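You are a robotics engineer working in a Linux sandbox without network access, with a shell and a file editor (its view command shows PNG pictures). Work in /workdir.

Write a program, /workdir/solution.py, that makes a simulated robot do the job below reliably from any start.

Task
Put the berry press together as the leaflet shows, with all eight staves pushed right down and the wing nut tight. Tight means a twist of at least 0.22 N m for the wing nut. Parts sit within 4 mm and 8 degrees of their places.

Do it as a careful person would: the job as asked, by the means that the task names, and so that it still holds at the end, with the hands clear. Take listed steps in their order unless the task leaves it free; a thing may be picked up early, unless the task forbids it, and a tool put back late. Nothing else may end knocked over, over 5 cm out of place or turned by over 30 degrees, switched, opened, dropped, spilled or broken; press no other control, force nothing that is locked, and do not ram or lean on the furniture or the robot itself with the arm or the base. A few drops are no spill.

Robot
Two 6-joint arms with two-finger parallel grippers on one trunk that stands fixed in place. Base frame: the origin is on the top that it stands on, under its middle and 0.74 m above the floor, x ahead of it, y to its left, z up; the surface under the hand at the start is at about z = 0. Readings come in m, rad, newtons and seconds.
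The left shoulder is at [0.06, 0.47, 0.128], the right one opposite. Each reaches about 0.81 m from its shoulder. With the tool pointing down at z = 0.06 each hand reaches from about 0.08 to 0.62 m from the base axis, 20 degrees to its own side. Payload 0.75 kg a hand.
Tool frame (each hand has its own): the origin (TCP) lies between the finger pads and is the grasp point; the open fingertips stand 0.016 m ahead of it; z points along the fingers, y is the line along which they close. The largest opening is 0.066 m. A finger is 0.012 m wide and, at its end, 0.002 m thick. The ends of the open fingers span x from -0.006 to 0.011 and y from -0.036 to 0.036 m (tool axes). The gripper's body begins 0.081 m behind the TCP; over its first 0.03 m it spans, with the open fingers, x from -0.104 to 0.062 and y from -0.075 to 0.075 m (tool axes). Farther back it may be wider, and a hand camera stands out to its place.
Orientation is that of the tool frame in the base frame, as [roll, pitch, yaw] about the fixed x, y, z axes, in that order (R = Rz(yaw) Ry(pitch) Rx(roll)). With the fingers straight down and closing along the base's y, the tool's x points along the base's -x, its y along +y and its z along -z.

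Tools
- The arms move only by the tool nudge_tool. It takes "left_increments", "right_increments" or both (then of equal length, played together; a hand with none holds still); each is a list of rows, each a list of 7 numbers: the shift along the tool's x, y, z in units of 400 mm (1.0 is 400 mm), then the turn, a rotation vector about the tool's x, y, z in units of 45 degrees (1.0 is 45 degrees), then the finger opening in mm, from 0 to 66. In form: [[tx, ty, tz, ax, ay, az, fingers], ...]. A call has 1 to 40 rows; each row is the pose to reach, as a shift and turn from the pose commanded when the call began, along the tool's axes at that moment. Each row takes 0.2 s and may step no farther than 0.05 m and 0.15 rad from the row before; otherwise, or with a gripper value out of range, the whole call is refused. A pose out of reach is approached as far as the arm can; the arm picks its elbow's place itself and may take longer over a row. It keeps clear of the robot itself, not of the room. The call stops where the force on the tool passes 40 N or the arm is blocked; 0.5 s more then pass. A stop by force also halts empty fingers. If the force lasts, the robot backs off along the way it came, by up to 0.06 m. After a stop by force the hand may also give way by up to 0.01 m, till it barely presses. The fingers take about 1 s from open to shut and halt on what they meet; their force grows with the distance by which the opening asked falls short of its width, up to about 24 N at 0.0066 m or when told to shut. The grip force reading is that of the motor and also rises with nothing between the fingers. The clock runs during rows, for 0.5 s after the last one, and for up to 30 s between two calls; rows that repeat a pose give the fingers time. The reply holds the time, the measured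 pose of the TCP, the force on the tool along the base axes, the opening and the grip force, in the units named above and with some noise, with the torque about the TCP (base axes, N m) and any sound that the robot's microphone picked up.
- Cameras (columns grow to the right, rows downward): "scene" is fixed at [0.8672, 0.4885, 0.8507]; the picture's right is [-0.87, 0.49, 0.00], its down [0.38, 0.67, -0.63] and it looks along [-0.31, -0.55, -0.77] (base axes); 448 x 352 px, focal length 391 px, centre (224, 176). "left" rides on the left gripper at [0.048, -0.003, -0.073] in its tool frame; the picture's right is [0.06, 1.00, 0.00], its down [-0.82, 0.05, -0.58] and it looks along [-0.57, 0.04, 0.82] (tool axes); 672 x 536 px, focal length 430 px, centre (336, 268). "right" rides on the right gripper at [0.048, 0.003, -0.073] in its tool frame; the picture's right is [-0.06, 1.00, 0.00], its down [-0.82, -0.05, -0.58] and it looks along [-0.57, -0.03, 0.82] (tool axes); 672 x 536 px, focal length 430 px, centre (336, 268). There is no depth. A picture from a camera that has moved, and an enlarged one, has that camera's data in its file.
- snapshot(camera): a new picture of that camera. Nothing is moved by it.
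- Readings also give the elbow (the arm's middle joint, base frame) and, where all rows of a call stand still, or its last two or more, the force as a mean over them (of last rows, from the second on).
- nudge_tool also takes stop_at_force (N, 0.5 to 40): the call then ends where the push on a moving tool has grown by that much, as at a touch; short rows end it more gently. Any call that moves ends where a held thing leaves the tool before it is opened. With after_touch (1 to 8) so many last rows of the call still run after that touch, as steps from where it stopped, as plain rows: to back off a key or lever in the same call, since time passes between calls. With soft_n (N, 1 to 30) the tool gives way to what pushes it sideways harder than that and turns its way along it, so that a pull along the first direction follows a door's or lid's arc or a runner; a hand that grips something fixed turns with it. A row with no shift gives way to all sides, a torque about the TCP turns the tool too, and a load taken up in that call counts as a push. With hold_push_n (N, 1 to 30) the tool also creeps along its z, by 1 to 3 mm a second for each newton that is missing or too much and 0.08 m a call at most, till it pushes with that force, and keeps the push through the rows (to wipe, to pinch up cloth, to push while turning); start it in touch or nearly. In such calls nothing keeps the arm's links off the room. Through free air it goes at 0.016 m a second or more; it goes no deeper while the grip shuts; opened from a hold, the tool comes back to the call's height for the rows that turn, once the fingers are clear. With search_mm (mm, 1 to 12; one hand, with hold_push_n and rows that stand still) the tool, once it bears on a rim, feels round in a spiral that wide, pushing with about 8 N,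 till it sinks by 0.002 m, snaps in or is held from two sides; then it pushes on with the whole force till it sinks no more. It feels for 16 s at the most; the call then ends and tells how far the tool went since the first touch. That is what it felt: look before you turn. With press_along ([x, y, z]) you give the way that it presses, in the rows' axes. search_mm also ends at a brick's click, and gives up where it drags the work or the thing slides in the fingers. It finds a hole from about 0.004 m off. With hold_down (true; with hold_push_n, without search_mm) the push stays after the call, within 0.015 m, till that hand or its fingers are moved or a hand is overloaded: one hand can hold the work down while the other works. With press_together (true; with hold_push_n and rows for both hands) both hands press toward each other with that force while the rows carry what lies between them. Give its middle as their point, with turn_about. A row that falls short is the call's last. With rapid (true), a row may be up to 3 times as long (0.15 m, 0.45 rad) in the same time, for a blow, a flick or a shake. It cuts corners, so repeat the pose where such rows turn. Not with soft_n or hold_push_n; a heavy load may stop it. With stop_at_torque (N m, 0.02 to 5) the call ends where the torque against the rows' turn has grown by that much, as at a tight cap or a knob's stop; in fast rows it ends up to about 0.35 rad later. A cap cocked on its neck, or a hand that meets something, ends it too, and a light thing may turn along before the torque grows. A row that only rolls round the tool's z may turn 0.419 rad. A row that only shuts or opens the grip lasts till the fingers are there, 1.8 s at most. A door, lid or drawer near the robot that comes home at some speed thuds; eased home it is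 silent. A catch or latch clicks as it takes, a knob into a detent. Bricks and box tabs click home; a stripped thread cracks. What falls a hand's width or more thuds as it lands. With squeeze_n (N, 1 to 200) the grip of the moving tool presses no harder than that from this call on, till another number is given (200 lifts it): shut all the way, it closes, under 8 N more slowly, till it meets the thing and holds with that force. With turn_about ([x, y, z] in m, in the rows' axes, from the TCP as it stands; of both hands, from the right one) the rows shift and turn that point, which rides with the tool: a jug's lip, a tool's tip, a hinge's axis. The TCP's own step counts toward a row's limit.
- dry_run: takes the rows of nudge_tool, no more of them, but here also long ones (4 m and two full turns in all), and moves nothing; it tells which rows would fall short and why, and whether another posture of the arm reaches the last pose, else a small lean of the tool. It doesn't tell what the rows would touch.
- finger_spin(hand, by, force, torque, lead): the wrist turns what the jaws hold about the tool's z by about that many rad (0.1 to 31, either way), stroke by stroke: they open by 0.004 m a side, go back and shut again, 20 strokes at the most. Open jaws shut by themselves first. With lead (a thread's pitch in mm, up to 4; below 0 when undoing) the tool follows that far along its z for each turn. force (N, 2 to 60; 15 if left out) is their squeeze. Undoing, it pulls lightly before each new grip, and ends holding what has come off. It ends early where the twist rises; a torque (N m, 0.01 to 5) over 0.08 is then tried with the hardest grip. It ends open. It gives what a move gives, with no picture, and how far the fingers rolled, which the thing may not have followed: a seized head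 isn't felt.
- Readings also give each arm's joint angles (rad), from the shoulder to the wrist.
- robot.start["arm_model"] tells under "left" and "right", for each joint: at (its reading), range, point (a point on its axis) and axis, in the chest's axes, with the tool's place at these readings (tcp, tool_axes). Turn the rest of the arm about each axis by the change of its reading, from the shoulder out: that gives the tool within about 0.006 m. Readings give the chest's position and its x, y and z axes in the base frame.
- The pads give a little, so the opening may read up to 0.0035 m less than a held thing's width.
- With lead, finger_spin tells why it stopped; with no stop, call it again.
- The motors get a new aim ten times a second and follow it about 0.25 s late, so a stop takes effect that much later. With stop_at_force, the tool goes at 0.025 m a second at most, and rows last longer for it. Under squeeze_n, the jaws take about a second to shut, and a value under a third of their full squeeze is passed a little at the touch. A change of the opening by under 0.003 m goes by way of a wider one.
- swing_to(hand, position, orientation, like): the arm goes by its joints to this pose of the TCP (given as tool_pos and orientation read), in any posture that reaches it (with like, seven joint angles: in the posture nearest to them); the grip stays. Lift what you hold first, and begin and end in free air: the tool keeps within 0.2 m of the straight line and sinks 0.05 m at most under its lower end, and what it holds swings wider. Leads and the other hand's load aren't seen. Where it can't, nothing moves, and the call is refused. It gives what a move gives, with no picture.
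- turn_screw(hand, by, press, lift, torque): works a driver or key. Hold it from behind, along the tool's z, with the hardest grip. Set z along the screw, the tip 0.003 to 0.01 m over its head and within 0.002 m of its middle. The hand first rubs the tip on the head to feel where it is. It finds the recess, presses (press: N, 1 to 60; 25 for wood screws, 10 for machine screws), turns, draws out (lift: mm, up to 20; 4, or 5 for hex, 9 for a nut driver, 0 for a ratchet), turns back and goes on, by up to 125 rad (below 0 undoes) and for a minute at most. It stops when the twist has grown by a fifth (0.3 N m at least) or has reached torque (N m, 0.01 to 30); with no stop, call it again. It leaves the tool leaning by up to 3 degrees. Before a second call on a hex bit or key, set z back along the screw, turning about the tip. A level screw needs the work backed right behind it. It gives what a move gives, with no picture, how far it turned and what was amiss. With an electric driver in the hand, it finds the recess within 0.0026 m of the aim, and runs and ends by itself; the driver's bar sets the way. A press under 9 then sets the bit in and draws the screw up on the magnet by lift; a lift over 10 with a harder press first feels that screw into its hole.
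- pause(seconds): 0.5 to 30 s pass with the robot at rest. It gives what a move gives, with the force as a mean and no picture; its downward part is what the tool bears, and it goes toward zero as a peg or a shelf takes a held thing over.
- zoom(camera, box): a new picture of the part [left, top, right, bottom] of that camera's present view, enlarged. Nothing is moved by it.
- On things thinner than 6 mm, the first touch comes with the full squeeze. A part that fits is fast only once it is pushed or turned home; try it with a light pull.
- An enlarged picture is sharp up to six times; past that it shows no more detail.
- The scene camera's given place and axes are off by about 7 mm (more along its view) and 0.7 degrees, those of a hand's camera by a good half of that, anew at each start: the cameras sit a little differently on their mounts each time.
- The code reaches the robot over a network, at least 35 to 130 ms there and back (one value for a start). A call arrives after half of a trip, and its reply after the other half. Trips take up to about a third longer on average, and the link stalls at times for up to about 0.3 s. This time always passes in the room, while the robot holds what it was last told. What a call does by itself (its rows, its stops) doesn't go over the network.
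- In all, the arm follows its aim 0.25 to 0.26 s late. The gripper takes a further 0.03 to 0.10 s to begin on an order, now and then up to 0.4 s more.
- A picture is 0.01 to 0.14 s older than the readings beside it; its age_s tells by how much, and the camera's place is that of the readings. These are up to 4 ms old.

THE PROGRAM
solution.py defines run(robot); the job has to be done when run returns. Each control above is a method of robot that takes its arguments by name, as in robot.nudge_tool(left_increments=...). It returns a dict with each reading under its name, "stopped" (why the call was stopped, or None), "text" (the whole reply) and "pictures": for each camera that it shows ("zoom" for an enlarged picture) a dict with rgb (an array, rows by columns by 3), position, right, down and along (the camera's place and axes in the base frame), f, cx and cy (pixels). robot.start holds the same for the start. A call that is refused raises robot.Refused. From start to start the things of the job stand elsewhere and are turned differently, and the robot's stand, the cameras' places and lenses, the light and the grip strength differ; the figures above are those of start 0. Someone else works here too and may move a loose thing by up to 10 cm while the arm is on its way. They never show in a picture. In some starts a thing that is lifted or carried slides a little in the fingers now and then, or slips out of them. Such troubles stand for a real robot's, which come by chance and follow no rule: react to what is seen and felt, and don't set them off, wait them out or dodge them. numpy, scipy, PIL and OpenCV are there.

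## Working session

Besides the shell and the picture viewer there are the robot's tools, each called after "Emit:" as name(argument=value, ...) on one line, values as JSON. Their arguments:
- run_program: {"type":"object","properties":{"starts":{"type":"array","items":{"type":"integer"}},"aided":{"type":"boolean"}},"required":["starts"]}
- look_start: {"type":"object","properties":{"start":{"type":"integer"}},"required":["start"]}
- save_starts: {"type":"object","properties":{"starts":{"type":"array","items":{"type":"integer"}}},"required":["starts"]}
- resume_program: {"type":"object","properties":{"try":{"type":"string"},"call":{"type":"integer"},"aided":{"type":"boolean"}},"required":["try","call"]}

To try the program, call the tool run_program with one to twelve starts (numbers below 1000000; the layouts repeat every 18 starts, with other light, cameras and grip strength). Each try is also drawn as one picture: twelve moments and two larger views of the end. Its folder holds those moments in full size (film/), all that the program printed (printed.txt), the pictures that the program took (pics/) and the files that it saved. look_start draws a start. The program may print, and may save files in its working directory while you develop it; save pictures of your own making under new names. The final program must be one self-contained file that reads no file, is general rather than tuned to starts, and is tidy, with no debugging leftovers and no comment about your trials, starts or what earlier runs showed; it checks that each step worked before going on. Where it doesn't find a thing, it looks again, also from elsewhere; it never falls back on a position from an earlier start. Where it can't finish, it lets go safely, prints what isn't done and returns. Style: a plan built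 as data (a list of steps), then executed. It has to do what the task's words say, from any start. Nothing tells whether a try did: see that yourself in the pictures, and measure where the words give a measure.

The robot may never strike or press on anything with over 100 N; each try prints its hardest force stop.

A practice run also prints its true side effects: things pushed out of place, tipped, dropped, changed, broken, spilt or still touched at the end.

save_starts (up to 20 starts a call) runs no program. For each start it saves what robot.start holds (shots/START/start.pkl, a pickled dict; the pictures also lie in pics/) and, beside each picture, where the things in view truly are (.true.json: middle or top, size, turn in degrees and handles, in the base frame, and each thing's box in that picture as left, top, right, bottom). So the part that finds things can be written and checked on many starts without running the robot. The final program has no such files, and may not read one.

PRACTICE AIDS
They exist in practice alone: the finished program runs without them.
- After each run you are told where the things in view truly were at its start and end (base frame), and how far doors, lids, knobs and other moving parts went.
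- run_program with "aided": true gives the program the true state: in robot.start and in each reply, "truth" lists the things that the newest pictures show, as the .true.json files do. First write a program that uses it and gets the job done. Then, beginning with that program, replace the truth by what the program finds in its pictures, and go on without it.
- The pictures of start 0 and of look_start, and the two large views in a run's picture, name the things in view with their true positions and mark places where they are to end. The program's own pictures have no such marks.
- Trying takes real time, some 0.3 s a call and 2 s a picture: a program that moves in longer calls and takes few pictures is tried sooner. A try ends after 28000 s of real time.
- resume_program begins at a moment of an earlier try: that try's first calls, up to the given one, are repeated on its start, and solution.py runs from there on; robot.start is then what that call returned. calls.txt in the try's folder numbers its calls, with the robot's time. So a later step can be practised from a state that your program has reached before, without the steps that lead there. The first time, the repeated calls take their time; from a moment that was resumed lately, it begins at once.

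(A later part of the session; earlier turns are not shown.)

Emit:
run_program(starts=[99,100,104,105,106,107,108,109,110,111,112,113])

```text
start 99: the program ran to its end; ended at 1070 s after 508 calls; force stops 0; side effects: none; picture: runs/036_start99/film.png
truly, at the start (base frame, m): press pan middle [0.436, -0.032, 0.1], turned -167.0 degrees; stave cage middle [0.298, -0.267, 0.038], turned -179.0 degrees; oak stave middle [0.511, 0.187, 0.02], turned 11.0 degrees; oak stave middle [0.51, 0.249, 0.02], turned 11.0 degrees; oak stave middle [0.509, 0.311, 0.02], turned 11.0 degrees; oak stave middle [0.508, 0.373, 0.02], turned 11.0 degrees; oak stave middle [0.391, 0.185, 0.02], turned 11.0 degrees; oak stave middle [0.39, 0.247, 0.02], turned 11.0 degrees; oak stave middle [0.389, 0.309, 0.02], turned 11.0 degrees; oak stave middle [0.388, 0.371, 0.02], turned 11.0 degrees; drain tube middle [0.65, -0.254, 0.039], turned -105.0 degrees; pressing plate middle [0.659, -0.16, 0.031], turned 100.0 degrees; pressing block middle [0.419, -0.407, 0.014], turned 21.0 degrees; pressing block middle [0.667, -0.007, 0.022], turned -152.0 degrees; thrust collar middle [0.573, -0.051, 0.019], turned 44.0 degrees; wing nut middle [0.604, 0.278, 0.028], turned 91.0 degrees
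truly, at the end (base frame, m): press pan middle [0.47, -0.233, 0.1], turned -165.0 degrees; stave cage middle [0.473, -0.243, 0.074], turned -164.0 degrees; oak stave middle [0.521, -0.23, 0.084], turned -164.0 degrees; oak stave middle [0.459, -0.194, 0.084], turned 106.0 degrees; oak stave middle [0.425, -0.256, 0.084], turned -164.0 degrees; oak stave middle [0.487, -0.291, 0.084], turned 106.0 degrees; oak stave middle [0.498, -0.199, 0.084], turned -119.0 degrees; oak stave middle [0.429, -0.219, 0.084], turned 151.0 degrees; oak stave middle [0.448, -0.287, 0.084], turned -119.0 degrees; oak stave middle [0.517, -0.268, 0.084], turned 151.0 degrees; pressing plate middle [0.474, -0.243, 0.111], turned 80.0 degrees; pressing block middle [0.472, -0.243, 0.136], turned 16.0 degrees; pressing block middle [0.473, -0.243, 0.152], turned -75.0 degrees; thrust collar middle [0.474, -0.243, 0.165], turned 29.0 degrees; wing nut middle [0.473, -0.244, 0.184], turned -15.0 degrees
fit the drain tube: the right fingers did not get to their place
fit the thrust collar: the thrust collar slipped out of the fingers
The press is together and the wing nut is tight.

start 100: the program ran to its end; ended at 2048 s after 1105 calls; force stops 0; side effects: none; picture: runs/036_start100/film.png
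truly, at the start (base frame, m): press pan middle [0.388, -0.071, 0.1], turned 6.0 degrees; stave cage middle [0.375, -0.245, 0.044], turned 4.0 degrees; oak stave middle [0.473, 0.107, 0.02], turned 5.0 degrees; oak stave middle [0.471, 0.169, 0.02], turned 5.0 degrees; oak stave middle [0.47, 0.231, 0.02], turned 5.0 degrees; oak stave middle [0.469, 0.293, 0.02], turned 5.0 degrees; oak stave middle [0.353, 0.105, 0.02], turned 5.0 degrees; oak stave middle [0.351, 0.167, 0.02], turned 5.0 degrees; oak stave middle [0.35, 0.229, 0.02], turned 5.0 degrees; oak stave middle [0.349, 0.291, 0.02], turned 5.0 degrees; drain tube middle [0.323, -0.368, 0.039], turned -164.0 degrees; pressing plate middle [0.571, -0.422, 0.031], turned -175.0 degrees; pressing block middle [0.352, -0.476, 0.018], turned 135.0 degrees; pressing block middle [0.587, -0.215, 0.022], turned -43.0 degrees; thrust collar middle [0.604, -0.125, 0.019], turned 24.0 degrees; wing nut middle [0.566, 0.199, 0.028], turned 91.0 degrees
truly, at the end (base frame, m): press pan middle [0.38, -0.231, 0.1], turned 11.0 degrees; stave cage middle [0.378, -0.218, 0.074], turned 101.0 degrees; oak stave middle [0.35, -0.261, 0.084], turned -124.0 degrees; oak stave middle [0.42, -0.247, 0.084], turned -34.0 degrees; oak stave middle [0.406, -0.176, 0.084], turned -124.0 degrees; oak stave middle [0.368, -0.168, 0.084], turned -79.0 degrees; oak stave middle [0.329, -0.229, 0.084], turned -169.0 degrees; oak stave middle [0.388, -0.268, 0.084], turned -79.0 degrees; oak stave middle [0.428, -0.208, 0.084], turned -168.0 degrees; oak stave middle [0.349, 0.291, 0.02], turned 19.0 degrees; drain tube middle [0.324, -0.368, 0.039], turned -164.0 degrees; pressing plate middle [0.571, -0.422, 0.031], turned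 -175.0 degrees; pressing block middle [0.351, -0.477, 0.018], turned 135.0 degrees; pressing block middle [0.587, -0.215, 0.022], turned -43.0 degrees; thrust collar middle [0.605, -0.125, 0.019], turned 24.0 degrees; wing nut middle [0.566, 0.199, 0.028], turned 91.0 degrees
fit stave 3: the stave is not where it was
fit stave 8: the stave is not where it was
fit stave 8: the stave is not where it was
fit stave 8: the stave is not where it was
fit stave 8: the stave is not to be found
fit stave 8: the stave is not where it was
fit stave 8: the stave is not where it was
fit stave 8: the stave is not where it was
fit stave 8: the stave is not where it was
fit stave 8: neither hand can get at the stave
fit stave 8: the stave is not where it was
fit stave 8: the stave is not where it was
fit stave 8: the stave is not to be found
Not done: fit stave 8; fit the drain tube; fit the pressing plate; fit the lower block; fit the upper block; fit the thrust collar; fit the wing nut; tighten the wing nut

start 104: the program ran to its end; ended at 1217 s after 564 calls; force stops 0; side effects: none; picture: runs/036_start104/film.png
truly, at the start (base frame, m): press pan middle [0.545, 0.054, 0.1], turned -88.0 degrees; stave cage middle [0.449, -0.166, 0.044], turned 89.0 degrees; oak stave middle [0.533, 0.193, 0.02], turned -178.0 degrees; oak stave middle [0.534, 0.255, 0.02], turned -178.0 degrees; oak stave middle [0.534, 0.317, 0.02], turned -178.0 degrees; oak stave middle [0.535, 0.379, 0.02], turned -178.0 degrees; oak stave middle [0.413, 0.194, 0.02], turned -178.0 degrees; oak stave middle [0.414, 0.256, 0.02], turned -178.0 degrees; oak stave middle [0.414, 0.318, 0.02], turned -178.0 degrees; oak stave middle [0.415, 0.38, 0.02], turned -178.0 degrees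; drain tube middle [0.365, -0.039, 0.039], turned -176.0 degrees; pressing plate middle [0.376, -0.387, 0.027], turned 28.0 degrees; pressing block middle [0.562, -0.207, 0.022], turned 111.0 degrees; pressing block middle [0.643, -0.232, 0.022], turned -98.0 degrees; thrust collar middle [0.678, 0.041, 0.019], turned -41.0 degrees; wing nut middle [0.607, 0.279, 0.028], turned -102.0 degrees
truly, at the end (base frame, m): press pan middle [0.448, -0.23, 0.1], turned -95.0 degrees; stave cage middle [0.46, -0.23, 0.074], turned 85.0 degrees; oak stave middle [0.427, -0.191, 0.084], turned 130.0 degrees; oak stave middle [0.421, -0.263, 0.084], turned -140.0 degrees; oak stave middle [0.492, -0.269, 0.084], turned 130.0 degrees; oak stave middle [0.498, -0.197, 0.084], turned -140.0 degrees; oak stave middle [0.464, -0.18, 0.084], turned -95.0 degrees; oak stave middle [0.409, -0.226, 0.084], turned 175.0 degrees; oak stave middle [0.455, -0.28, 0.084], turned -95.0 degrees; oak stave middle [0.509, -0.234, 0.084], turned 175.0 degrees; drain tube middle [0.46, -0.231, 0.069], turned 152.0 degrees; pressing plate middle [0.459, -0.23, 0.111], turned 109.0 degrees; pressing block middle [0.46, -0.23, 0.136], turned 84.0 degrees; pressing block middle [0.459, -0.229, 0.152], turned 173.0 degrees; thrust collar middle [0.46, -0.231, 0.165], turned -97.0 degrees; wing nut middle [0.46, -0.231, 0.184], turned -9.0 degrees
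fit stave 2: the fingers missed the stave, shutting to 0 mm
The press is together and the wing nut is tight.

start 105: the program ran to its end; ended at 1070 s after 509 calls; force stops 0; side effects: none; picture: runs/036_start105/film.png
truly, at the start (base frame, m): press pan middle [0.554, -0.052, 0.1], turned -60.0 degrees; stave cage middle [0.447, -0.26, 0.044], turned 90.0 degrees; oak stave middle [0.527, 0.1, 0.02], turned 179.0 degrees; oak stave middle [0.526, 0.162, 0.02], turned 179.0 degrees; oak stave middle [0.526, 0.224, 0.02], turned 179.0 degrees; oak stave middle [0.526, 0.286, 0.02], turned 179.0 degrees; oak stave middle [0.407, 0.1, 0.02], turned 179.0 degrees; oak stave middle [0.406, 0.162, 0.02], turned 179.0 degrees; oak stave middle [0.406, 0.224, 0.02], turned 179.0 degrees; oak stave middle [0.406, 0.286, 0.02], turned 179.0 degrees; drain tube middle [0.633, -0.33, 0.039], turned 165.0 degrees; pressing plate middle [0.618, -0.42, 0.031], turned -126.0 degrees; pressing block middle [0.587, -0.295, 0.022], turned 90.0 degrees; pressing block middle [0.677, -0.235, 0.022], turned -19.0 degrees; thrust collar middle [0.67, 0.116, 0.019], turned 167.0 degrees; wing nut middle [0.621, 0.19, 0.028], turned 90.0 degrees
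truly, at the end (base frame, m): press pan middle [0.435, -0.22, 0.1], turned -62.0 degrees; stave cage middle [0.445, -0.214, 0.074], turned -62.0 degrees; oak stave middle [0.493, -0.228, 0.084], turned 162.0 degrees; oak stave middle [0.46, -0.165, 0.084], turned -107.0 degrees; oak stave middle [0.397, -0.199, 0.084], turned 162.0 degrees; oak stave middle [0.43, -0.262, 0.084], turned -107.0 degrees; oak stave middle [0.469, -0.258, 0.084], turned 117.0 degrees; oak stave middle [0.49, -0.19, 0.084], turned -153.0 degrees; oak stave middle [0.4, -0.237, 0.084], turned -152.0 degrees; drain tube middle [0.445, -0.214, 0.069], turned 176.0 degrees; pressing plate middle [0.445, -0.214, 0.111], turned -106.0 degrees; pressing block middle [0.446, -0.214, 0.136], turned 117.0 degrees; pressing block middle [0.445, -0.214, 0.152], turned 28.0 degrees; thrust collar middle [0.444, -0.214, 0.165], turned 117.0 degrees; wing nut middle [0.445, -0.214, 0.184], turned 177.0 degrees
The press is together and the wing nut is tight.

start 106: the program ran to its end; ended at 1055 s after 507 calls; force stops 0; side effects: none; picture: runs/036_start106/film.png
truly, at the start (base frame, m): press pan middle [0.596, -0.038, 0.1], turned -88.0 degrees; stave cage middle [0.55, -0.489, 0.04], turned -25.0 degrees; oak stave middle [0.525, 0.105, 0.02], turned -179.0 degrees; oak stave middle [0.525, 0.167, 0.02], turned -179.0 degrees; oak stave middle [0.525, 0.229, 0.02], turned -179.0 degrees; oak stave middle [0.525, 0.291, 0.02], turned -179.0 degrees; oak stave middle [0.405, 0.105, 0.02], turned -179.0 degrees; oak stave middle [0.405, 0.167, 0.02], turned -179.0 degrees; oak stave middle [0.405, 0.229, 0.02], turned -179.0 degrees; oak stave middle [0.405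, 0.291, 0.02], turned -179.0 degrees; drain tube middle [0.321, -0.318, 0.013], turned 92.0 degrees; pressing plate middle [0.385, -0.477, 0.027], turned -11.0 degrees; pressing block middle [0.639, -0.329, 0.022], turned -25.0 degrees; pressing block middle [0.417, -0.176, 0.022], turned -97.0 degrees; thrust collar middle [0.57, 0.358, 0.019], turned 115.0 degrees; wing nut middle [0.654, 0.197, 0.028], turned 112.0 degrees
truly, at the end (base frame, m): press pan middle [0.465, -0.317, 0.1], turned -88.0 degrees; stave cage middle [0.476, -0.317, 0.074], turned 93.0 degrees; oak stave middle [0.527, -0.314, 0.084], turned -177.0 degrees; oak stave middle [0.474, -0.266, 0.084], turned 93.0 degrees; oak stave middle [0.425, -0.32, 0.084], turned -177.0 degrees; oak stave middle [0.513, -0.351, 0.084], turned 138.0 degrees; oak stave middle [0.51, -0.279, 0.084], turned -132.0 degrees; oak stave middle [0.438, -0.282, 0.084], turned 138.0 degrees; drain tube middle [0.476, -0.318, 0.069], turned -139.0 degrees; pressing plate middle [0.478, -0.317, 0.111], turned 66.0 degrees; pressing block middle [0.477, -0.316, 0.152], turned 2.0 degrees; pressing block middle [0.477, -0.316, 0.136], turned -88.0 degrees; thrust collar middle [0.477, -0.316, 0.165], turned 32.0 degrees; wing nut middle [0.477, -0.317, 0.184], turned 162.0 degrees
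fit the upper block: the pressing block slipped out of the fingers
fit the thrust collar: the thrust collar is not where it was
The press is together and the wing nut is tight.

start 107: the program ran to its end; ended at 1067 s after 490 calls; force stops 0; side effects: none; picture: runs/036_start107/film.png
truly, at the start (base frame, m): press pan middle [0.636, 0.026, 0.1], turned -2.0 degrees; stave cage middle [0.475, -0.143, 0.044], turned -93.0 degrees; oak stave middle [0.525, 0.155, 0.02], turned -177.0 degrees; oak stave middle [0.525, 0.217, 0.02], turned -177.0 degrees; oak stave middle [0.525, 0.279, 0.02], turned -177.0 degrees; oak stave middle [0.525, 0.341, 0.02], turned -177.0 degrees; oak stave middle [0.405, 0.155, 0.02], turned -177.0 degrees; oak stave middle [0.405, 0.217, 0.02], turned -177.0 degrees; oak stave middle [0.405, 0.279, 0.02], turned -177.0 degrees; oak stave middle [0.405, 0.341, 0.02], turned -177.0 degrees; drain tube middle [0.443, -0.432, 0.025], turned 142.0 degrees; pressing plate middle [0.593, -0.346, 0.031], turned 66.0 degrees; pressing block middle [0.334, -0.288, 0.008], turned 87.0 degrees; pressing block middle [0.644, -0.119, 0.022], turned 59.0 degrees; thrust collar middle [0.459, -0.002, 0.019], turned 63.0 degrees; wing nut middle [0.62, 0.245, 0.028], turned 90.0 degrees
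truly, at the end (base frame, m): press pan middle [0.427, -0.2, 0.1], turned 1.0 degrees; stave cage middle [0.427, -0.188, 0.074], turned -178.0 degrees; oak stave middle [0.461, -0.151, 0.084], turned -134.0 degrees; oak stave middle [0.39, -0.153, 0.084], turned 136.0 degrees; oak stave middle [0.464, -0.222, 0.084], turned 136.0 degrees; oak stave middle [0.477, -0.186, 0.084], turned -178.0 degrees; oak stave middle [0.425, -0.137, 0.084], turned -89.0 degrees; oak stave middle [0.377, -0.189, 0.084], turned -178.0 degrees; drain tube middle [0.427, -0.188, 0.069], turned 173.0 degrees; pressing plate middle [0.427, -0.189, 0.111], turned 82.0 degrees; pressing block middle [0.426, -0.189, 0.136], turned -179.0 degrees; pressing block middle [0.426, -0.189, 0.152], turned 92.0 degrees; thrust collar middle [0.427, -0.188, 0.165], turned 50.0 degrees; wing nut middle [0.427, -0.189, 0.184], turned 177.0 degrees
bring the pan within reach: the pressing block is not where it was
The press is together and the wing nut is tight.

start 108: the program ran to its end; ended at 1030 s after 477 calls; force stops 0; side effects: none; picture: runs/036_start108/film.png
truly, at the start (base frame, m): press pan middle [0.55, -0.017, 0.1], turned 92.0 degrees; stave cage middle [0.339, -0.378, 0.042], turned -24.0 degrees; oak stave middle [0.525, 0.105, 0.02], turned -160.0 degrees; oak stave middle [0.525, 0.167, 0.02], turned -160.0 degrees; oak stave middle [0.525, 0.229, 0.02], turned -160.0 degrees; oak stave middle [0.525, 0.291, 0.02], turned -160.0 degrees; oak stave middle [0.405, 0.105, 0.02], turned -160.0 degrees; oak stave middle [0.405, 0.167, 0.02], turned -160.0 degrees; oak stave middle [0.405, 0.229, 0.02], turned -160.0 degrees; oak stave middle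 [0.405, 0.291, 0.02], turned -160.0 degrees; drain tube middle [0.318, -0.238, 0.013], turned 88.0 degrees; pressing plate middle [0.546, -0.485, 0.026], turned -39.0 degrees; pressing block middle [0.626, -0.312, 0.022], turned 121.0 degrees; pressing block middle [0.396, -0.002, 0.022], turned -174.0 degrees; thrust collar middle [0.694, 0.097, 0.014], turned -91.0 degrees; wing nut middle [0.646, 0.195, 0.028], turned -179.0 degrees
truly, at the end (base frame, m): press pan middle [0.49, -0.249, 0.1], turned 94.0 degrees; stave cage middle [0.478, -0.249, 0.074], turned -86.0 degrees; oak stave middle [0.475, -0.198, 0.084], turned 94.0 degrees; oak stave middle [0.428, -0.252, 0.084], turned -176.0 degrees; oak stave middle [0.529, -0.245, 0.084], turned -176.0 degrees; oak stave middle [0.441, -0.216, 0.084], turned 139.0 degrees; oak stave middle [0.446, -0.287, 0.084], turned -131.0 degrees; oak stave middle [0.516, -0.281, 0.084], turned 139.0 degrees; oak stave middle [0.511, -0.21, 0.084], turned -131.0 degrees; drain tube middle [0.478, -0.249, 0.069], turned -11.0 degrees; pressing plate middle [0.479, -0.249, 0.111], turned 40.0 degrees; pressing block middle [0.477, -0.249, 0.152], turned -177.0 degrees; pressing block middle [0.479, -0.25, 0.136], turned 94.0 degrees; thrust collar middle [0.478, -0.249, 0.165], turned -161.0 degrees; wing nut middle [0.478, -0.25, 0.184], turned 160.0 degrees
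The press is together and the wing nut is tight.

start 109: the program ran to its end; ended at 1103 s after 516 calls; force stops 0; side effects: none; picture: runs/036_start109/film.png
truly, at the start (base frame, m): press pan middle [0.496, 0.0, 0.1], turned 90.0 degrees; stave cage middle [0.457, -0.168, 0.044], turned 168.0 degrees; oak stave middle [0.525, 0.155, 0.02], turned 1.0 degrees; oak stave middle [0.525, 0.217, 0.02], turned 1.0 degrees; oak stave middle [0.525, 0.279, 0.02], turned 1.0 degrees; oak stave middle [0.525, 0.341, 0.02], turned 1.0 degrees; oak stave middle [0.405, 0.155, 0.02], turned 1.0 degrees; oak stave middle [0.405, 0.217, 0.02], turned 1.0 degrees; oak stave middle [0.405, 0.279, 0.02], turned 1.0 degrees; oak stave middle [0.405, 0.341, 0.02], turned 1.0 degrees; drain tube middle [0.335, -0.385, 0.025], turned -49.0 degrees; pressing plate middle [0.563, -0.425, 0.027], turned 90.0 degrees; pressing block middle [0.407, -0.419, 0.02], turned 117.0 degrees; pressing block middle [0.708, -0.156, 0.015], turned -94.0 degrees; thrust collar middle [0.672, -0.047, 0.019], turned 148.0 degrees; wing nut middle [0.62, 0.245, 0.028], turned 90.0 degrees
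truly, at the end (base frame, m): press pan middle [0.465, -0.214, 0.1], turned 122.0 degrees; stave cage middle [0.455, -0.22, 0.074], turned 122.0 degrees; oak stave middle [0.405, -0.209, 0.084], turned 167.0 degrees; oak stave middle [0.444, -0.269, 0.084], turned -103.0 degrees; oak stave middle [0.504, -0.231, 0.084], turned 167.0 degrees; oak stave middle [0.466, -0.17, 0.084], turned -102.0 degrees; oak stave middle [0.427, -0.177, 0.084], turned 122.0 degrees; oak stave middle [0.412, -0.247, 0.084], turned -147.0 degrees; oak stave middle [0.481, -0.263, 0.084], turned 122.0 degrees; oak stave middle [0.497, -0.193, 0.084], turned -148.0 degrees; drain tube middle [0.455, -0.22, 0.069], turned -29.0 degrees; pressing plate middle [0.455, -0.22, 0.111], turned -173.0 degrees; pressing block middle [0.455, -0.221, 0.136], turned 122.0 degrees; pressing block middle [0.455, -0.219, 0.152], turned -148.0 degrees; thrust collar middle [0.454, -0.22, 0.165], turned -150.0 degrees; wing nut middle [0.455, -0.22, 0.184], turned 169.0 degrees
bring the pan within reach: the cage is not where it was
The press is together and the wing nut is tight.

start 110: the program ran to its end; ended at 1150 s after 530 calls; force stops 0; side effects: none; picture: runs/036_start110/film.png
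truly, at the start (base frame, m): press pan middle [0.495, 0.057, 0.1], turned 92.0 degrees; stave cage middle [0.485, -0.154, 0.044], turned -87.0 degrees; oak stave middle [0.519, 0.213, 0.02], turned 5.0 degrees; oak stave middle [0.517, 0.275, 0.02], turned 5.0 degrees; oak stave middle [0.515, 0.337, 0.02], turned 5.0 degrees; oak stave middle [0.514, 0.399, 0.02], turned 5.0 degrees; oak stave middle [0.399, 0.21, 0.02], turned 5.0 degrees; oak stave middle [0.397, 0.272, 0.02], turned 5.0 degrees; oak stave middle [0.396, 0.334, 0.02], turned 5.0 degrees; oak stave middle [0.394, 0.396, 0.02], turned 5.0 degrees; drain tube middle [0.373, -0.291, 0.039], turned -140.0 degrees; pressing plate middle [0.559, -0.38, 0.025], turned 163.0 degrees; pressing block middle [0.422, -0.364, 0.019], turned 44.0 degrees; pressing block middle [0.657, -0.008, 0.022], turned -152.0 degrees; thrust collar middle [0.516, 0.473, 0.016], turned -20.0 degrees; wing nut middle [0.611, 0.306, 0.028], turned 92.0 degrees
truly, at the end (base frame, m): press pan middle [0.449, -0.203, 0.1], turned 92.0 degrees; stave cage middle [0.438, -0.203, 0.074], turned -87.0 degrees; oak stave middle [0.4, -0.17, 0.084], turned 138.0 degrees; oak stave middle [0.476, -0.237, 0.084], turned 138.0 degrees; oak stave middle [0.471, -0.165, 0.084], turned 49.0 degrees; oak stave middle [0.435, -0.153, 0.084], turned 93.0 degrees; oak stave middle [0.388, -0.207, 0.084], turned -177.0 degrees; oak stave middle [0.441, -0.254, 0.084], turned 93.0 degrees; oak stave middle [0.488, -0.201, 0.084], turned -176.0 degrees; drain tube middle [0.439, -0.203, 0.069], turned -138.0 degrees; pressing plate middle [0.437, -0.204, 0.111], turned 150.0 degrees; pressing block middle [0.439, -0.203, 0.136], turned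 93.0 degrees; pressing block middle [0.437, -0.203, 0.152], turned -177.0 degrees; thrust collar middle [0.437, -0.203, 0.165], turned -179.0 degrees; wing nut middle [0.438, -0.204, 0.184], turned 172.0 degrees
fit stave 6: the stave is not where it was
The press is together and the wing nut is tight.

start 111: the program ran to its end; ended at 1333 s after 652 calls; force stops 0; side effects: none; picture: runs/036_start111/film.png
truly, at the start (base frame, m): press pan middle [0.489, -0.051, 0.1], turned 92.0 degrees; stave cage middle [0.479, -0.31, 0.044], turned 92.0 degrees; oak stave middle [0.513, 0.104, 0.02], turned 6.0 degrees; oak stave middle [0.512, 0.166, 0.02], turned 6.0 degrees; oak stave middle [0.51, 0.228, 0.02], turned 6.0 degrees; oak stave middle [0.509, 0.29, 0.02], turned 6.0 degrees; oak stave middle [0.393, 0.101, 0.02], turned 6.0 degrees; oak stave middle [0.392, 0.163, 0.02], turned 6.0 degrees; oak stave middle [0.39, 0.225, 0.02], turned 6.0 degrees; oak stave middle [0.389, 0.287, 0.02], turned 6.0 degrees; drain tube middle [0.605, -0.437, 0.039], turned -178.0 degrees; pressing plate middle [0.413, -0.491, 0.025], turned -35.0 degrees; pressing block middle [0.609, -0.277, 0.022], turned 8.0 degrees; pressing block middle [0.534, -0.48, 0.015], turned 4.0 degrees; thrust collar middle [0.631, 0.273, 0.019], turned -23.0 degrees; wing nut middle [0.606, 0.197, 0.028], turned 92.0 degrees
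truly, at the end (base frame, m): press pan middle [0.463, -0.202, 0.1], turned 119.0 degrees; stave cage middle [0.453, -0.206, 0.074], turned 119.0 degrees; oak stave middle [0.405, -0.192, 0.084], turned 164.0 degrees; oak stave middle [0.438, -0.255, 0.084], turned -106.0 degrees; oak stave middle [0.501, -0.221, 0.084], turned 164.0 degrees; oak stave middle [0.467, -0.158, 0.084], turned -106.0 degrees; oak stave middle [0.429, -0.162, 0.084], turned 119.0 degrees; oak stave middle [0.409, -0.231, 0.084], turned -152.0 degrees; oak stave middle [0.477, -0.251, 0.084], turned 119.0 degrees; oak stave middle [0.497, -0.182, 0.084], turned -151.0 degrees; pressing plate middle [0.452, -0.206, 0.111], turned 52.0 degrees; pressing block middle [0.452, -0.207, 0.152], turned 29.0 degrees; pressing block middle [0.452, -0.206, 0.136], turned -61.0 degrees; thrust collar middle [0.453, -0.206, 0.165], turned -83.0 degrees; wing nut middle [0.453, -0.207, 0.184], turned 175.0 degrees
bring the pan within reach: the cage slipped out of the fingers
fit stave 2: the stave slipped out of the fingers
fit stave 3: the stave slipped out of the fingers
fit stave 8: the stave slipped out of the fingers
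fit the drain tube: the drain tube cannot be fitted as it is held
fit the wing nut: the left fingers did not get to their place
tighten the wing nut: the right fingers did not get to their place
The press is together and the wing nut is tight.

start 112: the program ran to its end; ended at 1073 s after 512 calls; force stops 0; side effects: none; picture: runs/036_start112/film.png
truly, at the start (base frame, m): press pan middle [0.496, -0.05, 0.1], turned 90.0 degrees; stave cage middle [0.445, -0.255, 0.044], turned 90.0 degrees; oak stave middle [0.525, 0.105, 0.02], turned 2.0 degrees; oak stave middle [0.525, 0.167, 0.02], turned 2.0 degrees; oak stave middle [0.525, 0.229, 0.02], turned 2.0 degrees; oak stave middle [0.525, 0.291, 0.02], turned 2.0 degrees; oak stave middle [0.405, 0.105, 0.02], turned 2.0 degrees; oak stave middle [0.405, 0.167, 0.02], turned 2.0 degrees; oak stave middle [0.405, 0.229, 0.02], turned 2.0 degrees; oak stave middle [0.405, 0.291, 0.02], turned 2.0 degrees; drain tube middle [0.307, -0.369, 0.013], turned 90.0 degrees; pressing plate middle [0.553, -0.428, 0.031], turned -35.0 degrees; pressing block middle [0.645, -0.286, 0.022], turned 64.0 degrees; pressing block middle [0.675, 0.059, 0.022], turned -50.0 degrees; thrust collar middle [0.359, -0.073, 0.019], turned -56.0 degrees; wing nut middle [0.62, 0.195, 0.028], turned 90.0 degrees
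truly, at the end (base frame, m): press pan middle [0.47, -0.206, 0.1], turned 117.0 degrees; stave cage middle [0.459, -0.211, 0.074], turned -64.0 degrees; oak stave middle [0.508, -0.227, 0.084], turned 161.0 degrees; oak stave middle [0.475, -0.162, 0.084], turned -109.0 degrees; oak stave middle [0.411, -0.194, 0.084], turned 162.0 degrees; oak stave middle [0.443, -0.258, 0.084], turned -109.0 degrees; oak stave middle [0.482, -0.256, 0.084], turned -64.0 degrees; oak stave middle [0.505, -0.188, 0.084], turned -153.0 degrees; oak stave middle [0.436, -0.165, 0.084], turned -64.0 degrees; oak stave middle [0.414, -0.232, 0.084], turned -154.0 degrees; pressing plate middle [0.459, -0.21, 0.111], turned -6.0 degrees; pressing block middle [0.46, -0.21, 0.136], turned 117.0 degrees; pressing block middle [0.46, -0.21, 0.152], turned -153.0 degrees; thrust collar middle [0.459, -0.21, 0.165], turned -78.0 degrees; wing nut middle [0.46, -0.211, 0.184], turned 167.0 degrees
fit the wing nut: the wing nut is not where it was
The press is together and the wing nut is tight.

start 113: the program ran to its end; ended at 1110 s after 508 calls; force stops 0; side effects: none; picture: runs/036_start113/film.png
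truly, at the start (base frame, m): press pan middle [0.449, 0.093, 0.1], turned 3.0 degrees; stave cage middle [0.472, -0.091, 0.044], turned -179.0 degrees; oak stave middle [0.52, 0.218, 0.02], turned -3.0 degrees; oak stave middle [0.519, 0.28, 0.02], turned -3.0 degrees; oak stave middle [0.518, 0.342, 0.02], turned -3.0 degrees; oak stave middle [0.517, 0.404, 0.02], turned -3.0 degrees; oak stave middle [0.4, 0.216, 0.02], turned -3.0 degrees; oak stave middle [0.399, 0.278, 0.02], turned -3.0 degrees; oak stave middle [0.398, 0.34, 0.02], turned -3.0 degrees; oak stave middle [0.397, 0.402, 0.02], turned -3.0 degrees; drain tube middle [0.633, -0.049, 0.039], turned -72.0 degrees; pressing plate middle [0.59, -0.255, 0.031], turned -119.0 degrees; pressing block middle [0.468, -0.381, 0.015], turned -141.0 degrees; pressing block middle [0.414, -0.208, 0.022], turned 5.0 degrees; thrust collar middle [0.622, 0.03, 0.019], turned 130.0 degrees; wing nut middle [0.613, 0.309, 0.028], turned 91.0 degrees
truly, at the end (base frame, m): press pan middle [0.432, -0.238, 0.1], turned 6.0 degrees; stave cage middle [0.43, -0.227, 0.074], turned -176.0 degrees; oak stave middle [0.463, -0.188, 0.084], turned -131.0 degrees; oak stave middle [0.397, -0.265, 0.084], turned -131.0 degrees; oak stave middle [0.469, -0.259, 0.084], turned 139.0 degrees; oak stave middle [0.48, -0.222, 0.084], turned -176.0 degrees; oak stave middle [0.426, -0.176, 0.084], turned -86.0 degrees; oak stave middle [0.434, -0.277, 0.084], turned 94.0 degrees; drain tube middle [0.432, -0.226, 0.069], turned -144.0 degrees; pressing plate middle [0.432, -0.226, 0.111], turned -100.0 degrees; pressing block middle [0.431, -0.226, 0.152], turned -85.0 degrees; pressing block middle [0.432, -0.226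, 0.136], turned 5.0 degrees; thrust collar middle [0.431, -0.226, 0.165], turned 89.0 degrees; wing nut middle [0.431, -0.227, 0.184], turned -8.0 degrees
fit stave 7: the stave slipped out of the fingers
The press is together and the wing nut is tight.
```

View /workdir/runs/036_start100/film.png

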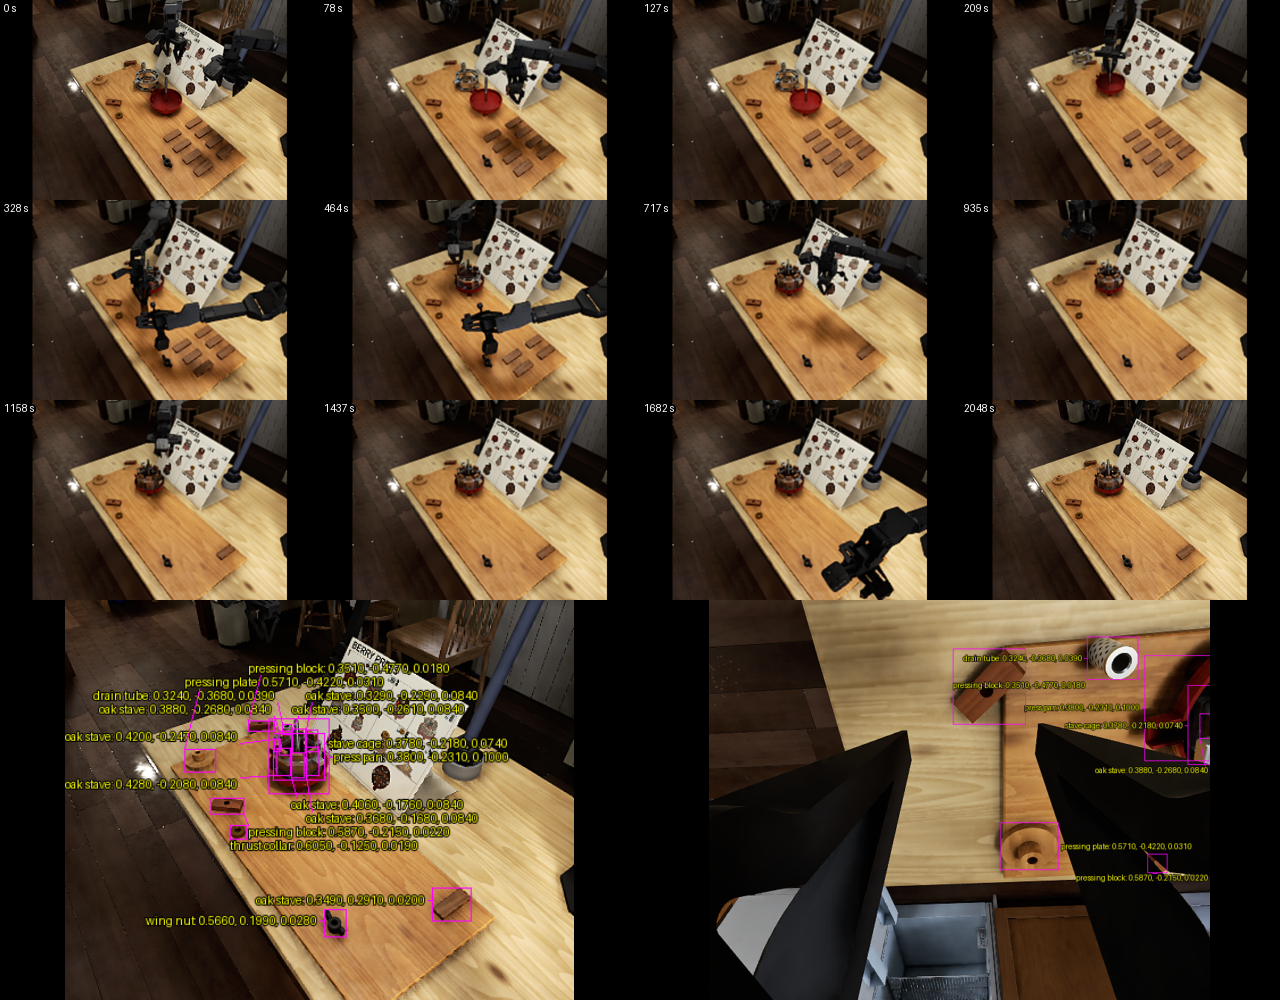

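```bash
cd /workdir; cp solution.py my/final036.py; ls runs/036_start100 runs/036_start100/film; ls runs/036_start100/pics | grep png | wc -l; ls runs/036_start100/pics | grep png | tr '\n' ' ' | cut -c1-1500; head -5 runs/036_start100/calls.txt; sed -n 90,140p my/tail.py
```

```text
runs/036_start100:
calls.txt
film
film.png
pics
printed.txt
solution.py

runs/036_start100/film:
00_0s.png
01_78s.png
02_127s.png
03_209s.png
04_328s.png
05_464s.png
06_717s.png
07_935s.png
08_1158s.png
09_1437s.png
10_1682s.png
11_2048s.png
590
000_left.png 000_right.png 000_scene.png 007_zoom.png 008_zoom.png 009_zoom.png 010_zoom.png 011_zoom.png 012_zoom.png 013_zoom.png 014_zoom.png 015_zoom.png 016_zoom.png 017_zoom.png 018_zoom.png 021_left.png 025_right.png 028_scene.png 029_zoom.png 030_zoom.png 031_zoom.png 032_zoom.png 033_zoom.png 034_zoom.png 035_zoom.png 036_zoom.png 037_zoom.png 038_zoom.png 039_zoom.png 040_zoom.png 041_zoom.png 044_left.png 046_left.png 049_left.png 051_left.png 054_left.png 058_right.png 061_right.png 063_right.png 066_right.png 070_left.png 072_left.png 076_right.png 079_right.png 083_left.png 085_left.png 088_left.png 090_left.png 094_right.png 097_right.png 1001_left.png 1008_zoom.png 1009_zoom.png 1010_zoom.png 1011_zoom.png 1012_zoom.png 1013_zoom.png 1014_zoom.png 1015_zoom.png 1016_zoom.png 1017_zoom.png 1018_zoom.png 1019_zoom.png 1020_zoom.png 1021_zoom.png 1022_zoom.png 1023_zoom.png 1024_zoom.png 1025_zoom.png 1026_zoom.png 1027_zoom.png 1028_zoom.png 1029_zoom.png 1030_zoom.png 1032_left.png 1034_left.png 1036_left.png 1038_left.png 103_right.png 1040_left.png 1043_right.png 1045_right.png 1047_right.png 1049_right.png 1052_left.png 1054_left.png 1057_right.png 1059_right.png 1063_left.png 1065_left.png 1067_left.png 1069_left.png 1072_right.png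 1074_right.png 107_right.png 1080_zoom.png 1081_zoom.png 1082_zoom.png 1083_zoom.png 1084_zoom.png 1085_zoom.png 1086_zoom.png 1087_zoom.png 1088_zoom.png 1089_zoom.png 1090_zoom.png 1091_zoom.png 1092_zoom.png 1093_zoom.png 1094
1 3.5 s swing_to
2 7.5 s nudge_tool
3 8.4 s swing_to
4 14.1 s nudge_tool
5 14.2 s zoom
    _S['robot'] = rb = _Robot(robot); _S['log'] = open('log.txt', 'w'); t0 = time.time()
    conf = json.load(open('/workdir/my/conf.json')); plan = make_plan(); first = 0
    if robot.start['t'] > 0.5:
        job, first, seats, _S['calls'] = _U(open(conf['resume'], 'rb')).load()
        for s, old in zip(plan, seats):
            if s.arguments: s.arguments[0].__dict__.update({k: v for k, v in old[0].__dict__.items() if k in ('thing', 'twist', 'hold')})
    else: job = Assembly(rb)
    _G['_job'] = job
    def save(k, tag=''): _P(open('ck%d%s.pkl' % (k, tag), 'wb')).dump((job, k, [s.arguments for s in plan], _S['calls']))
    _print = print
    def pr(*a, **k):
        if 'file' not in k: _L('PRINT', *a)
        _print(*a, **k)
    _G['print'] = pr
    try:
        for k in range(first, min(len(plan), conf.get('until', 99))):
            if k in conf.get('skip', []): continue
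            _S['step'] = k
            if 'exec' in conf: exec(open(conf['exec']).read(), _G, dict(job=job, plan=plan, k=k))
            _L('==== step', k, plan[k].name); save(k); _S['save'] = lambda tag, k=k: (save(k, tag), _L('saved', k, tag))
            if not carry_out(job, plan[k]): print('GAVE UP at', plan[k].name); save(k, 'x'); carry_out(job, plan[-1], 2); break
        else: _L('==== end'); save(k + 1)
    except BaseException: print(traceback.format_exc()[-900:])
    for a in job.arms: _L(a.name, 'offsets', a.errors[:6] / DEG, a.errors[6:9] / MM, a.errors[9:11] / DEG, 'mount', step_between(a.mount, a.camera.local)[:3] / MM, 'trim', a.trim.ravel() * 1e3)
    print('calls', _S['calls'], 'sim %.0f s real %.0f s cpu %.0f s' % (_S['t'], time.time() - t0, time.process_time()))
```

```bash
cd /workdir; cat src/f_finding.py
```

```text
# ---------------------------------------------------------------- finding things anywhere in a picture

CELL = 0.115


def beyond_board(board, points):
    """How far points lie outside the board's outline (below 0 inside it)."""
    return (np.abs(apply(inv(board), points)[..., :2]) - BOARD_SIZE / 2).max(-1)


def tints(rgb):
    """Lightness, redness and yellowness."""
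    return np.log(np.asarray(rgb, np.float32) + 10) @ np.float32([[0.5, 1, 0], [0.5, -1, 1], [0, 0, -1]])


def board_tint(view, board):
    grid = np.stack(np.meshgrid(*[np.linspace(-0.5, 0.5, 70) * size for size in BOARD_SIZE], BOARD_TOP), -1)
    pixels = view.project(apply(board, grid.reshape(-1, 3)))
    u, v = pixels[view.shows(pixels)].round().astype(int).T
    return np.median(tints(view.rgb[v, u]), 0) if len(u) > 30 else tints([210, 160, 100])


def likeness(kind, rgb, reference):
    """How well colours suit a kind of thing, from 0 to 1; a glare says little either way."""
    middle, leeway = np.float32(kind.tint)
    suit = np.exp(-0.5 * (((tints(rgb) - reference - middle) / leeway) ** 2).sum(-1))
    return np.maximum(suit, 0.5 * (np.asarray(rgb)[..., :2].min(-1) > 245))


def face_pixels(view, shape, T, count=50):
    """Pixels that lie well within a shape's picture."""
    inner = np.vstack([piece.mean(0) + share * (piece - piece.mean(0)) for piece in shape.pieces for share in (0.6, 0.8)])
    return view.project(apply(T, inner[np.random.default_rng(0).permutation(len(inner))[:count]]))


def mouth_pixel(view, shape, T):
    """Where a view looks into the shape's bore, or None."""
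    facing = unit(view.eye - T[:3, 3]) @ T[:3, 2]
    if shape.mouths and abs(facing) > 0.25:
        return view.project(apply(T, [EZ * shape.mouths[int(facing > 0)]]))
    return None


def dark_spots(view, scale):
    """How much each pixel lies in a dark patch of about a bore's size, from 0 to 1."""
    light = cv2.GaussianBlur(tints(view.rgb)[..., 0], (0, 0), 1.2 * MM * scale)
    wide, near = (np.ones((int(size * scale) | 1,) * 2, np.uint8) for size in (20 * MM, 8 * MM))
    return np.clip(cv2.dilate(cv2.morphologyEx(light, cv2.MORPH_BLACKHAT, wide), near) / 0.6, 0, 1)


def outline_of(view, shape, T):
    return cv2.convexHull(np.clip(view.project(apply(T, shape.corners)), -9999, 9999).astype(np.float32))


def lying_ways(kind, board, place):
    """Groups of ways in which a kind of thing may be turned at a place: flat, or leaning off the board's edge."""
    ways = [(np.eye(4), rest) for rest in kind.rests]
    local = apply(inv(board), place)
    for k in range(2):
        if abs(abs(local[k]) - BOARD_SIZE[k] / 2) < CELL / 2 + 0.02:
            ways += [(turn(cross(EZ, board[:3, k]) * np.sign(local[k]), lean), kind.rests[0]) for lean in kind.leans]
    for tilt, rest in ways:
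        if rest is UPRIGHT:
            span = 2 * np.pi / (kind.fold * kind.twins) if kind.fold else 0.1
        else:
            span = np.pi
        yield [tilt @ turn(EZ, yaw) @ rest for yaw in np.arange(0, span - 0.01, 9 * DEG)]


def candidates_in_cell(view, kinds, board, place, reference):
    """The best matches [(merit, kind, pose)] of the kinds' outlines and colours in one square of the table."""
    square = place + np.c_[centred(CELL, CELL), np.zeros(4)]
    if ((square - view.eye) @ view.camera[:3, 2]).min() < 0.05 or not view.shows(view.project([*square, place])).any():
        return
    scale = view.f / ((place - view.eye) @ view.camera[:3, 2])
    shrink = max(1, round(1.3 * MM * scale))
    border = int(max(kind.shape.radius + norm(kind.shape.middle) for kind in kinds) * scale / shrink) + 25
    near = view.part(view.project(square), border * shrink, shrink)
    if near is None:
        return
    corners = np.clip(near.project(square), 0, [near.width - 1, near.height - 1]).astype(int)
    low, size = corners.min(0), np.ptp(corners, axis=0) + 1

    def windows(maps):
        padded = np.pad(maps, [(0, 0)] * (maps.ndim - 2) + [(border, border)] * 2)
        return np.lib.stride_tricks.sliding_window_view(padded, size[::-1], (-2, -1))

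    def starts(pixels):
        return tuple((low + border + np.round(pixels - near.project(place)).astype(int).clip(-border, border)).T[::-1])

    def merits(kind, T, suits):
        _, pixels, normals, _ = visible_edges(near, kind.shape, T, most=int(60 + 1500 * kind.shape.radius), clipped=False)
        (v, u), bins = starts(pixels), direction_bins(normals)
        main = np.abs(normals @ np.linalg.eigh(normals.T @ normals)[1][:, 1]) > 0.85
        a, b = (edges[bins[g], v[g], u[g]].sum(0, np.int16) / np.float32(128 * max(g.sum(), 8)) for g in (main, ~main))
        merit = (0.6 * np.minimum(a, b) + 0.2 * (a + b)) * (0.4 + suits[starts(face_pixels(near, kind.shape, T, 16))].mean(0))
        mouth = mouth_pixel(near, kind.shape, T)
        return merit * (0.75 if mouth is None else 0.3 + 0.7 * dark[starts(mouth)][0])

    edges = near.edge_maps(2).astype(np.int16)
    edges = windows(edges - edges.sum(0, np.int16) // (2 * BINS))
    dark = windows(dark_spots(near, scale / shrink))
    for kind in kinds:
        suits = likeness(kind, cv2.blur(near.rgb, (3, 3)), reference).astype(np.float32) * ~near.mask
        if cv2.blur(suits, (9, 9)).max() < 0.25:
            continue
        suits = windows(suits)
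        for ways in lying_ways(kind, board, place):
            poses = [pose(place + EZ * kind.height(way), way) for way in ways]
            every = np.array([merits(kind, T, suits) for T in poses])
            best = every.max(0)
            for v, u in np.argwhere((best == cv2.dilate(best, np.ones((15, 15), np.uint8))) & (best > 0.14)):
                T = moved(poses[every[:, v, u].argmax()], near.on_level(low + [u, v], place[2]) - place)
                yield float(best[v, u]), kind, T


def shared(outline, other):
    """The share of a convex outline's area that another covers."""
    return cv2.intersectConvexConvex(outline, other)[0] / max(cv2.contourArea(outline), 1)


def covered(view, bodies):
    """The view with the bodies' outlines masked."""
    mask = view.mask.astype(np.uint8)
    for shape, T in bodies:
        for corners in shape.pieces:
            points = apply(T, corners)
            if ((points - view.eye) @ view.camera[:3, 2]).min() > 5 * MM:
                cv2.fillConvexPoly(mask, cv2.convexHull(view.project(points).round().astype(np.int32)), 1)
    grown = cv2.dilate(mask, np.ones((5, 5), np.uint8)) > 0
    return View(view.rgb, view.f, view.centre, view.camera, grown)


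def ear_evidence(view, kind, T, others, reference):
    """How well the edges and colours in a view bear out a thing's ears at T; what is hidden counts neither way."""
    bodies = [(kind.shape, T), *others]
    _, pixels, normals, _ = visible_edges(view, kind.ears, T, bodies)
    skin = apply(T, kind.ears.skin)
    spots = view.project(skin[unhidden(skin, view.eye, bodies)])
    u, v = spots[view.shows(spots)].round().astype(int).T
    if not len(pixels):
        return 0.0
    gaps, strengths = view.edges_across(pixels, normals, 3)
    return ((strengths * np.exp(-0.5 * (gaps / 2) ** 2) - 0.25).sum() / len(kind.ears.points)
            + (likeness(kind, view.rgb[v, u], reference) - 0.25).sum() / len(skin))


def best_twin(view, kind, T, others, reference, before=None):
    """Of the turns in which a thing looks much the same, the one that matches best; in doubt, the one it had before."""
    near = view.part(view.project(T[:3, 3] + kind.shape.radius * np.vstack([np.eye(3), -np.eye(3)])), 40)
    flips = (UPRIGHT, FLIPPED) if abs(T[2, 2]) < 0.5 else (UPRIGHT,)
    twins = [T @ flip @ turn(EZ, 2 * np.pi * k / (kind.fold * kind.twins)) for flip in flips for k in range(kind.twins)]
    return max(twins, key=lambda twin: ear_evidence(near, kind, twin, others, reference)
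               - (0 if before is None else 0.1 * min(1, norm(rotvec(inv(before) @ twin)) / (40 * DEG))))


def colour_score(view, kind, T, reference):
    """How well the colours in a thing's picture, and the darkness of its bore, suit it: from 0.3 to 1."""
    pixels = face_pixels(view, kind.shape, T)
    near = view.part(pixels, 40)
    u, v = pixels[view.shows(pixels)].round().astype(int).T
    if near is None or not len(u):
        return 0.3
    score = min(1, 0.45 + 1.5 * np.percentile(likeness(kind, view.rgb[v, u], reference), 60))
    mouth = mouth_pixel(near, kind.shape, T)
    if mouth is not None and near.shows(mouth)[0]:
        u, v = mouth[0].round().astype(int)
        score *= min(1, 0.65 + 0.7 * dark_spots(near, view.f / norm(T[:3, 3] - view.eye))[v, u])
    return float(score)


def refined(view, kind, T, board, others, reference):
    """A rough match made exact: (score, kind, pose)."""
    leaning = kind.leans and abs(beyond_board(board, T[:3, 3])) < kind.shape.radius + 0.01
    tilt = (7 if leaning or (kind is CAGE and T[2, 2] < 0.5) else 0.7) * DEG
    spread = spread_of(3 * MM, np.array([tilt, tilt, 5 * DEG]))
    match = fit(view, [(kind.shape, T)], T[:3, 3], spread, others)
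    if kind.twins > 1 and match.score > 0.3:
        T = best_twin(view, kind, nudged(T, match.step), others, reference)
        match = fit(view, [(kind.shape, T)], T[:3, 3], spread / 2, others)
    T = nudged(T, match.step)
    whole = len(visible_edges(view, kind.shape, T, clipped=False)[0])
    return match.score * min(1, match.count / (0.6 * whole + 1)) * colour_score(view, kind, T, reference), kind, T


def spot(view, wanted, board, places, others):
    """Matches [(score, kind, pose)] for the wanted things {kind: number}, the best first."""
    reference = board_tint(view, board)
    rough = sorted((c for place in places for c in candidates_in_cell(view, list(wanted), board, place, reference)),
                   key=lambda c: -c[0])
    matches = []
    for kind, number in wanted.items():
        sites = []
        for T in (c[2] for c in rough if c[1] is kind):
            site = next((s for s in sites if norm(T[:3, 3] - s[0][:3, 3]) < max(20 * MM, 0.5 * kind.shape.radius)), None)
            if site is None and len(sites) < number + (2 if kind.twins > 1 else 4):
                sites.append([T])
            elif site and all(norm(np.abs(T[2, :3]) - np.abs(other[2, :3])) > 0.15 for other in site):
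                site.append(T)
        for site in sites:
            best = refined(view, kind, site[0], board, others, reference)
            for T in site[1:4]:
                if best[0] < 0.7:
                    best = max(best, refined(view, kind, T, board, others, reference), key=lambda m: m[0])
            matches.append(best)
    return sorted(matches, key=lambda m: -m[0])
```

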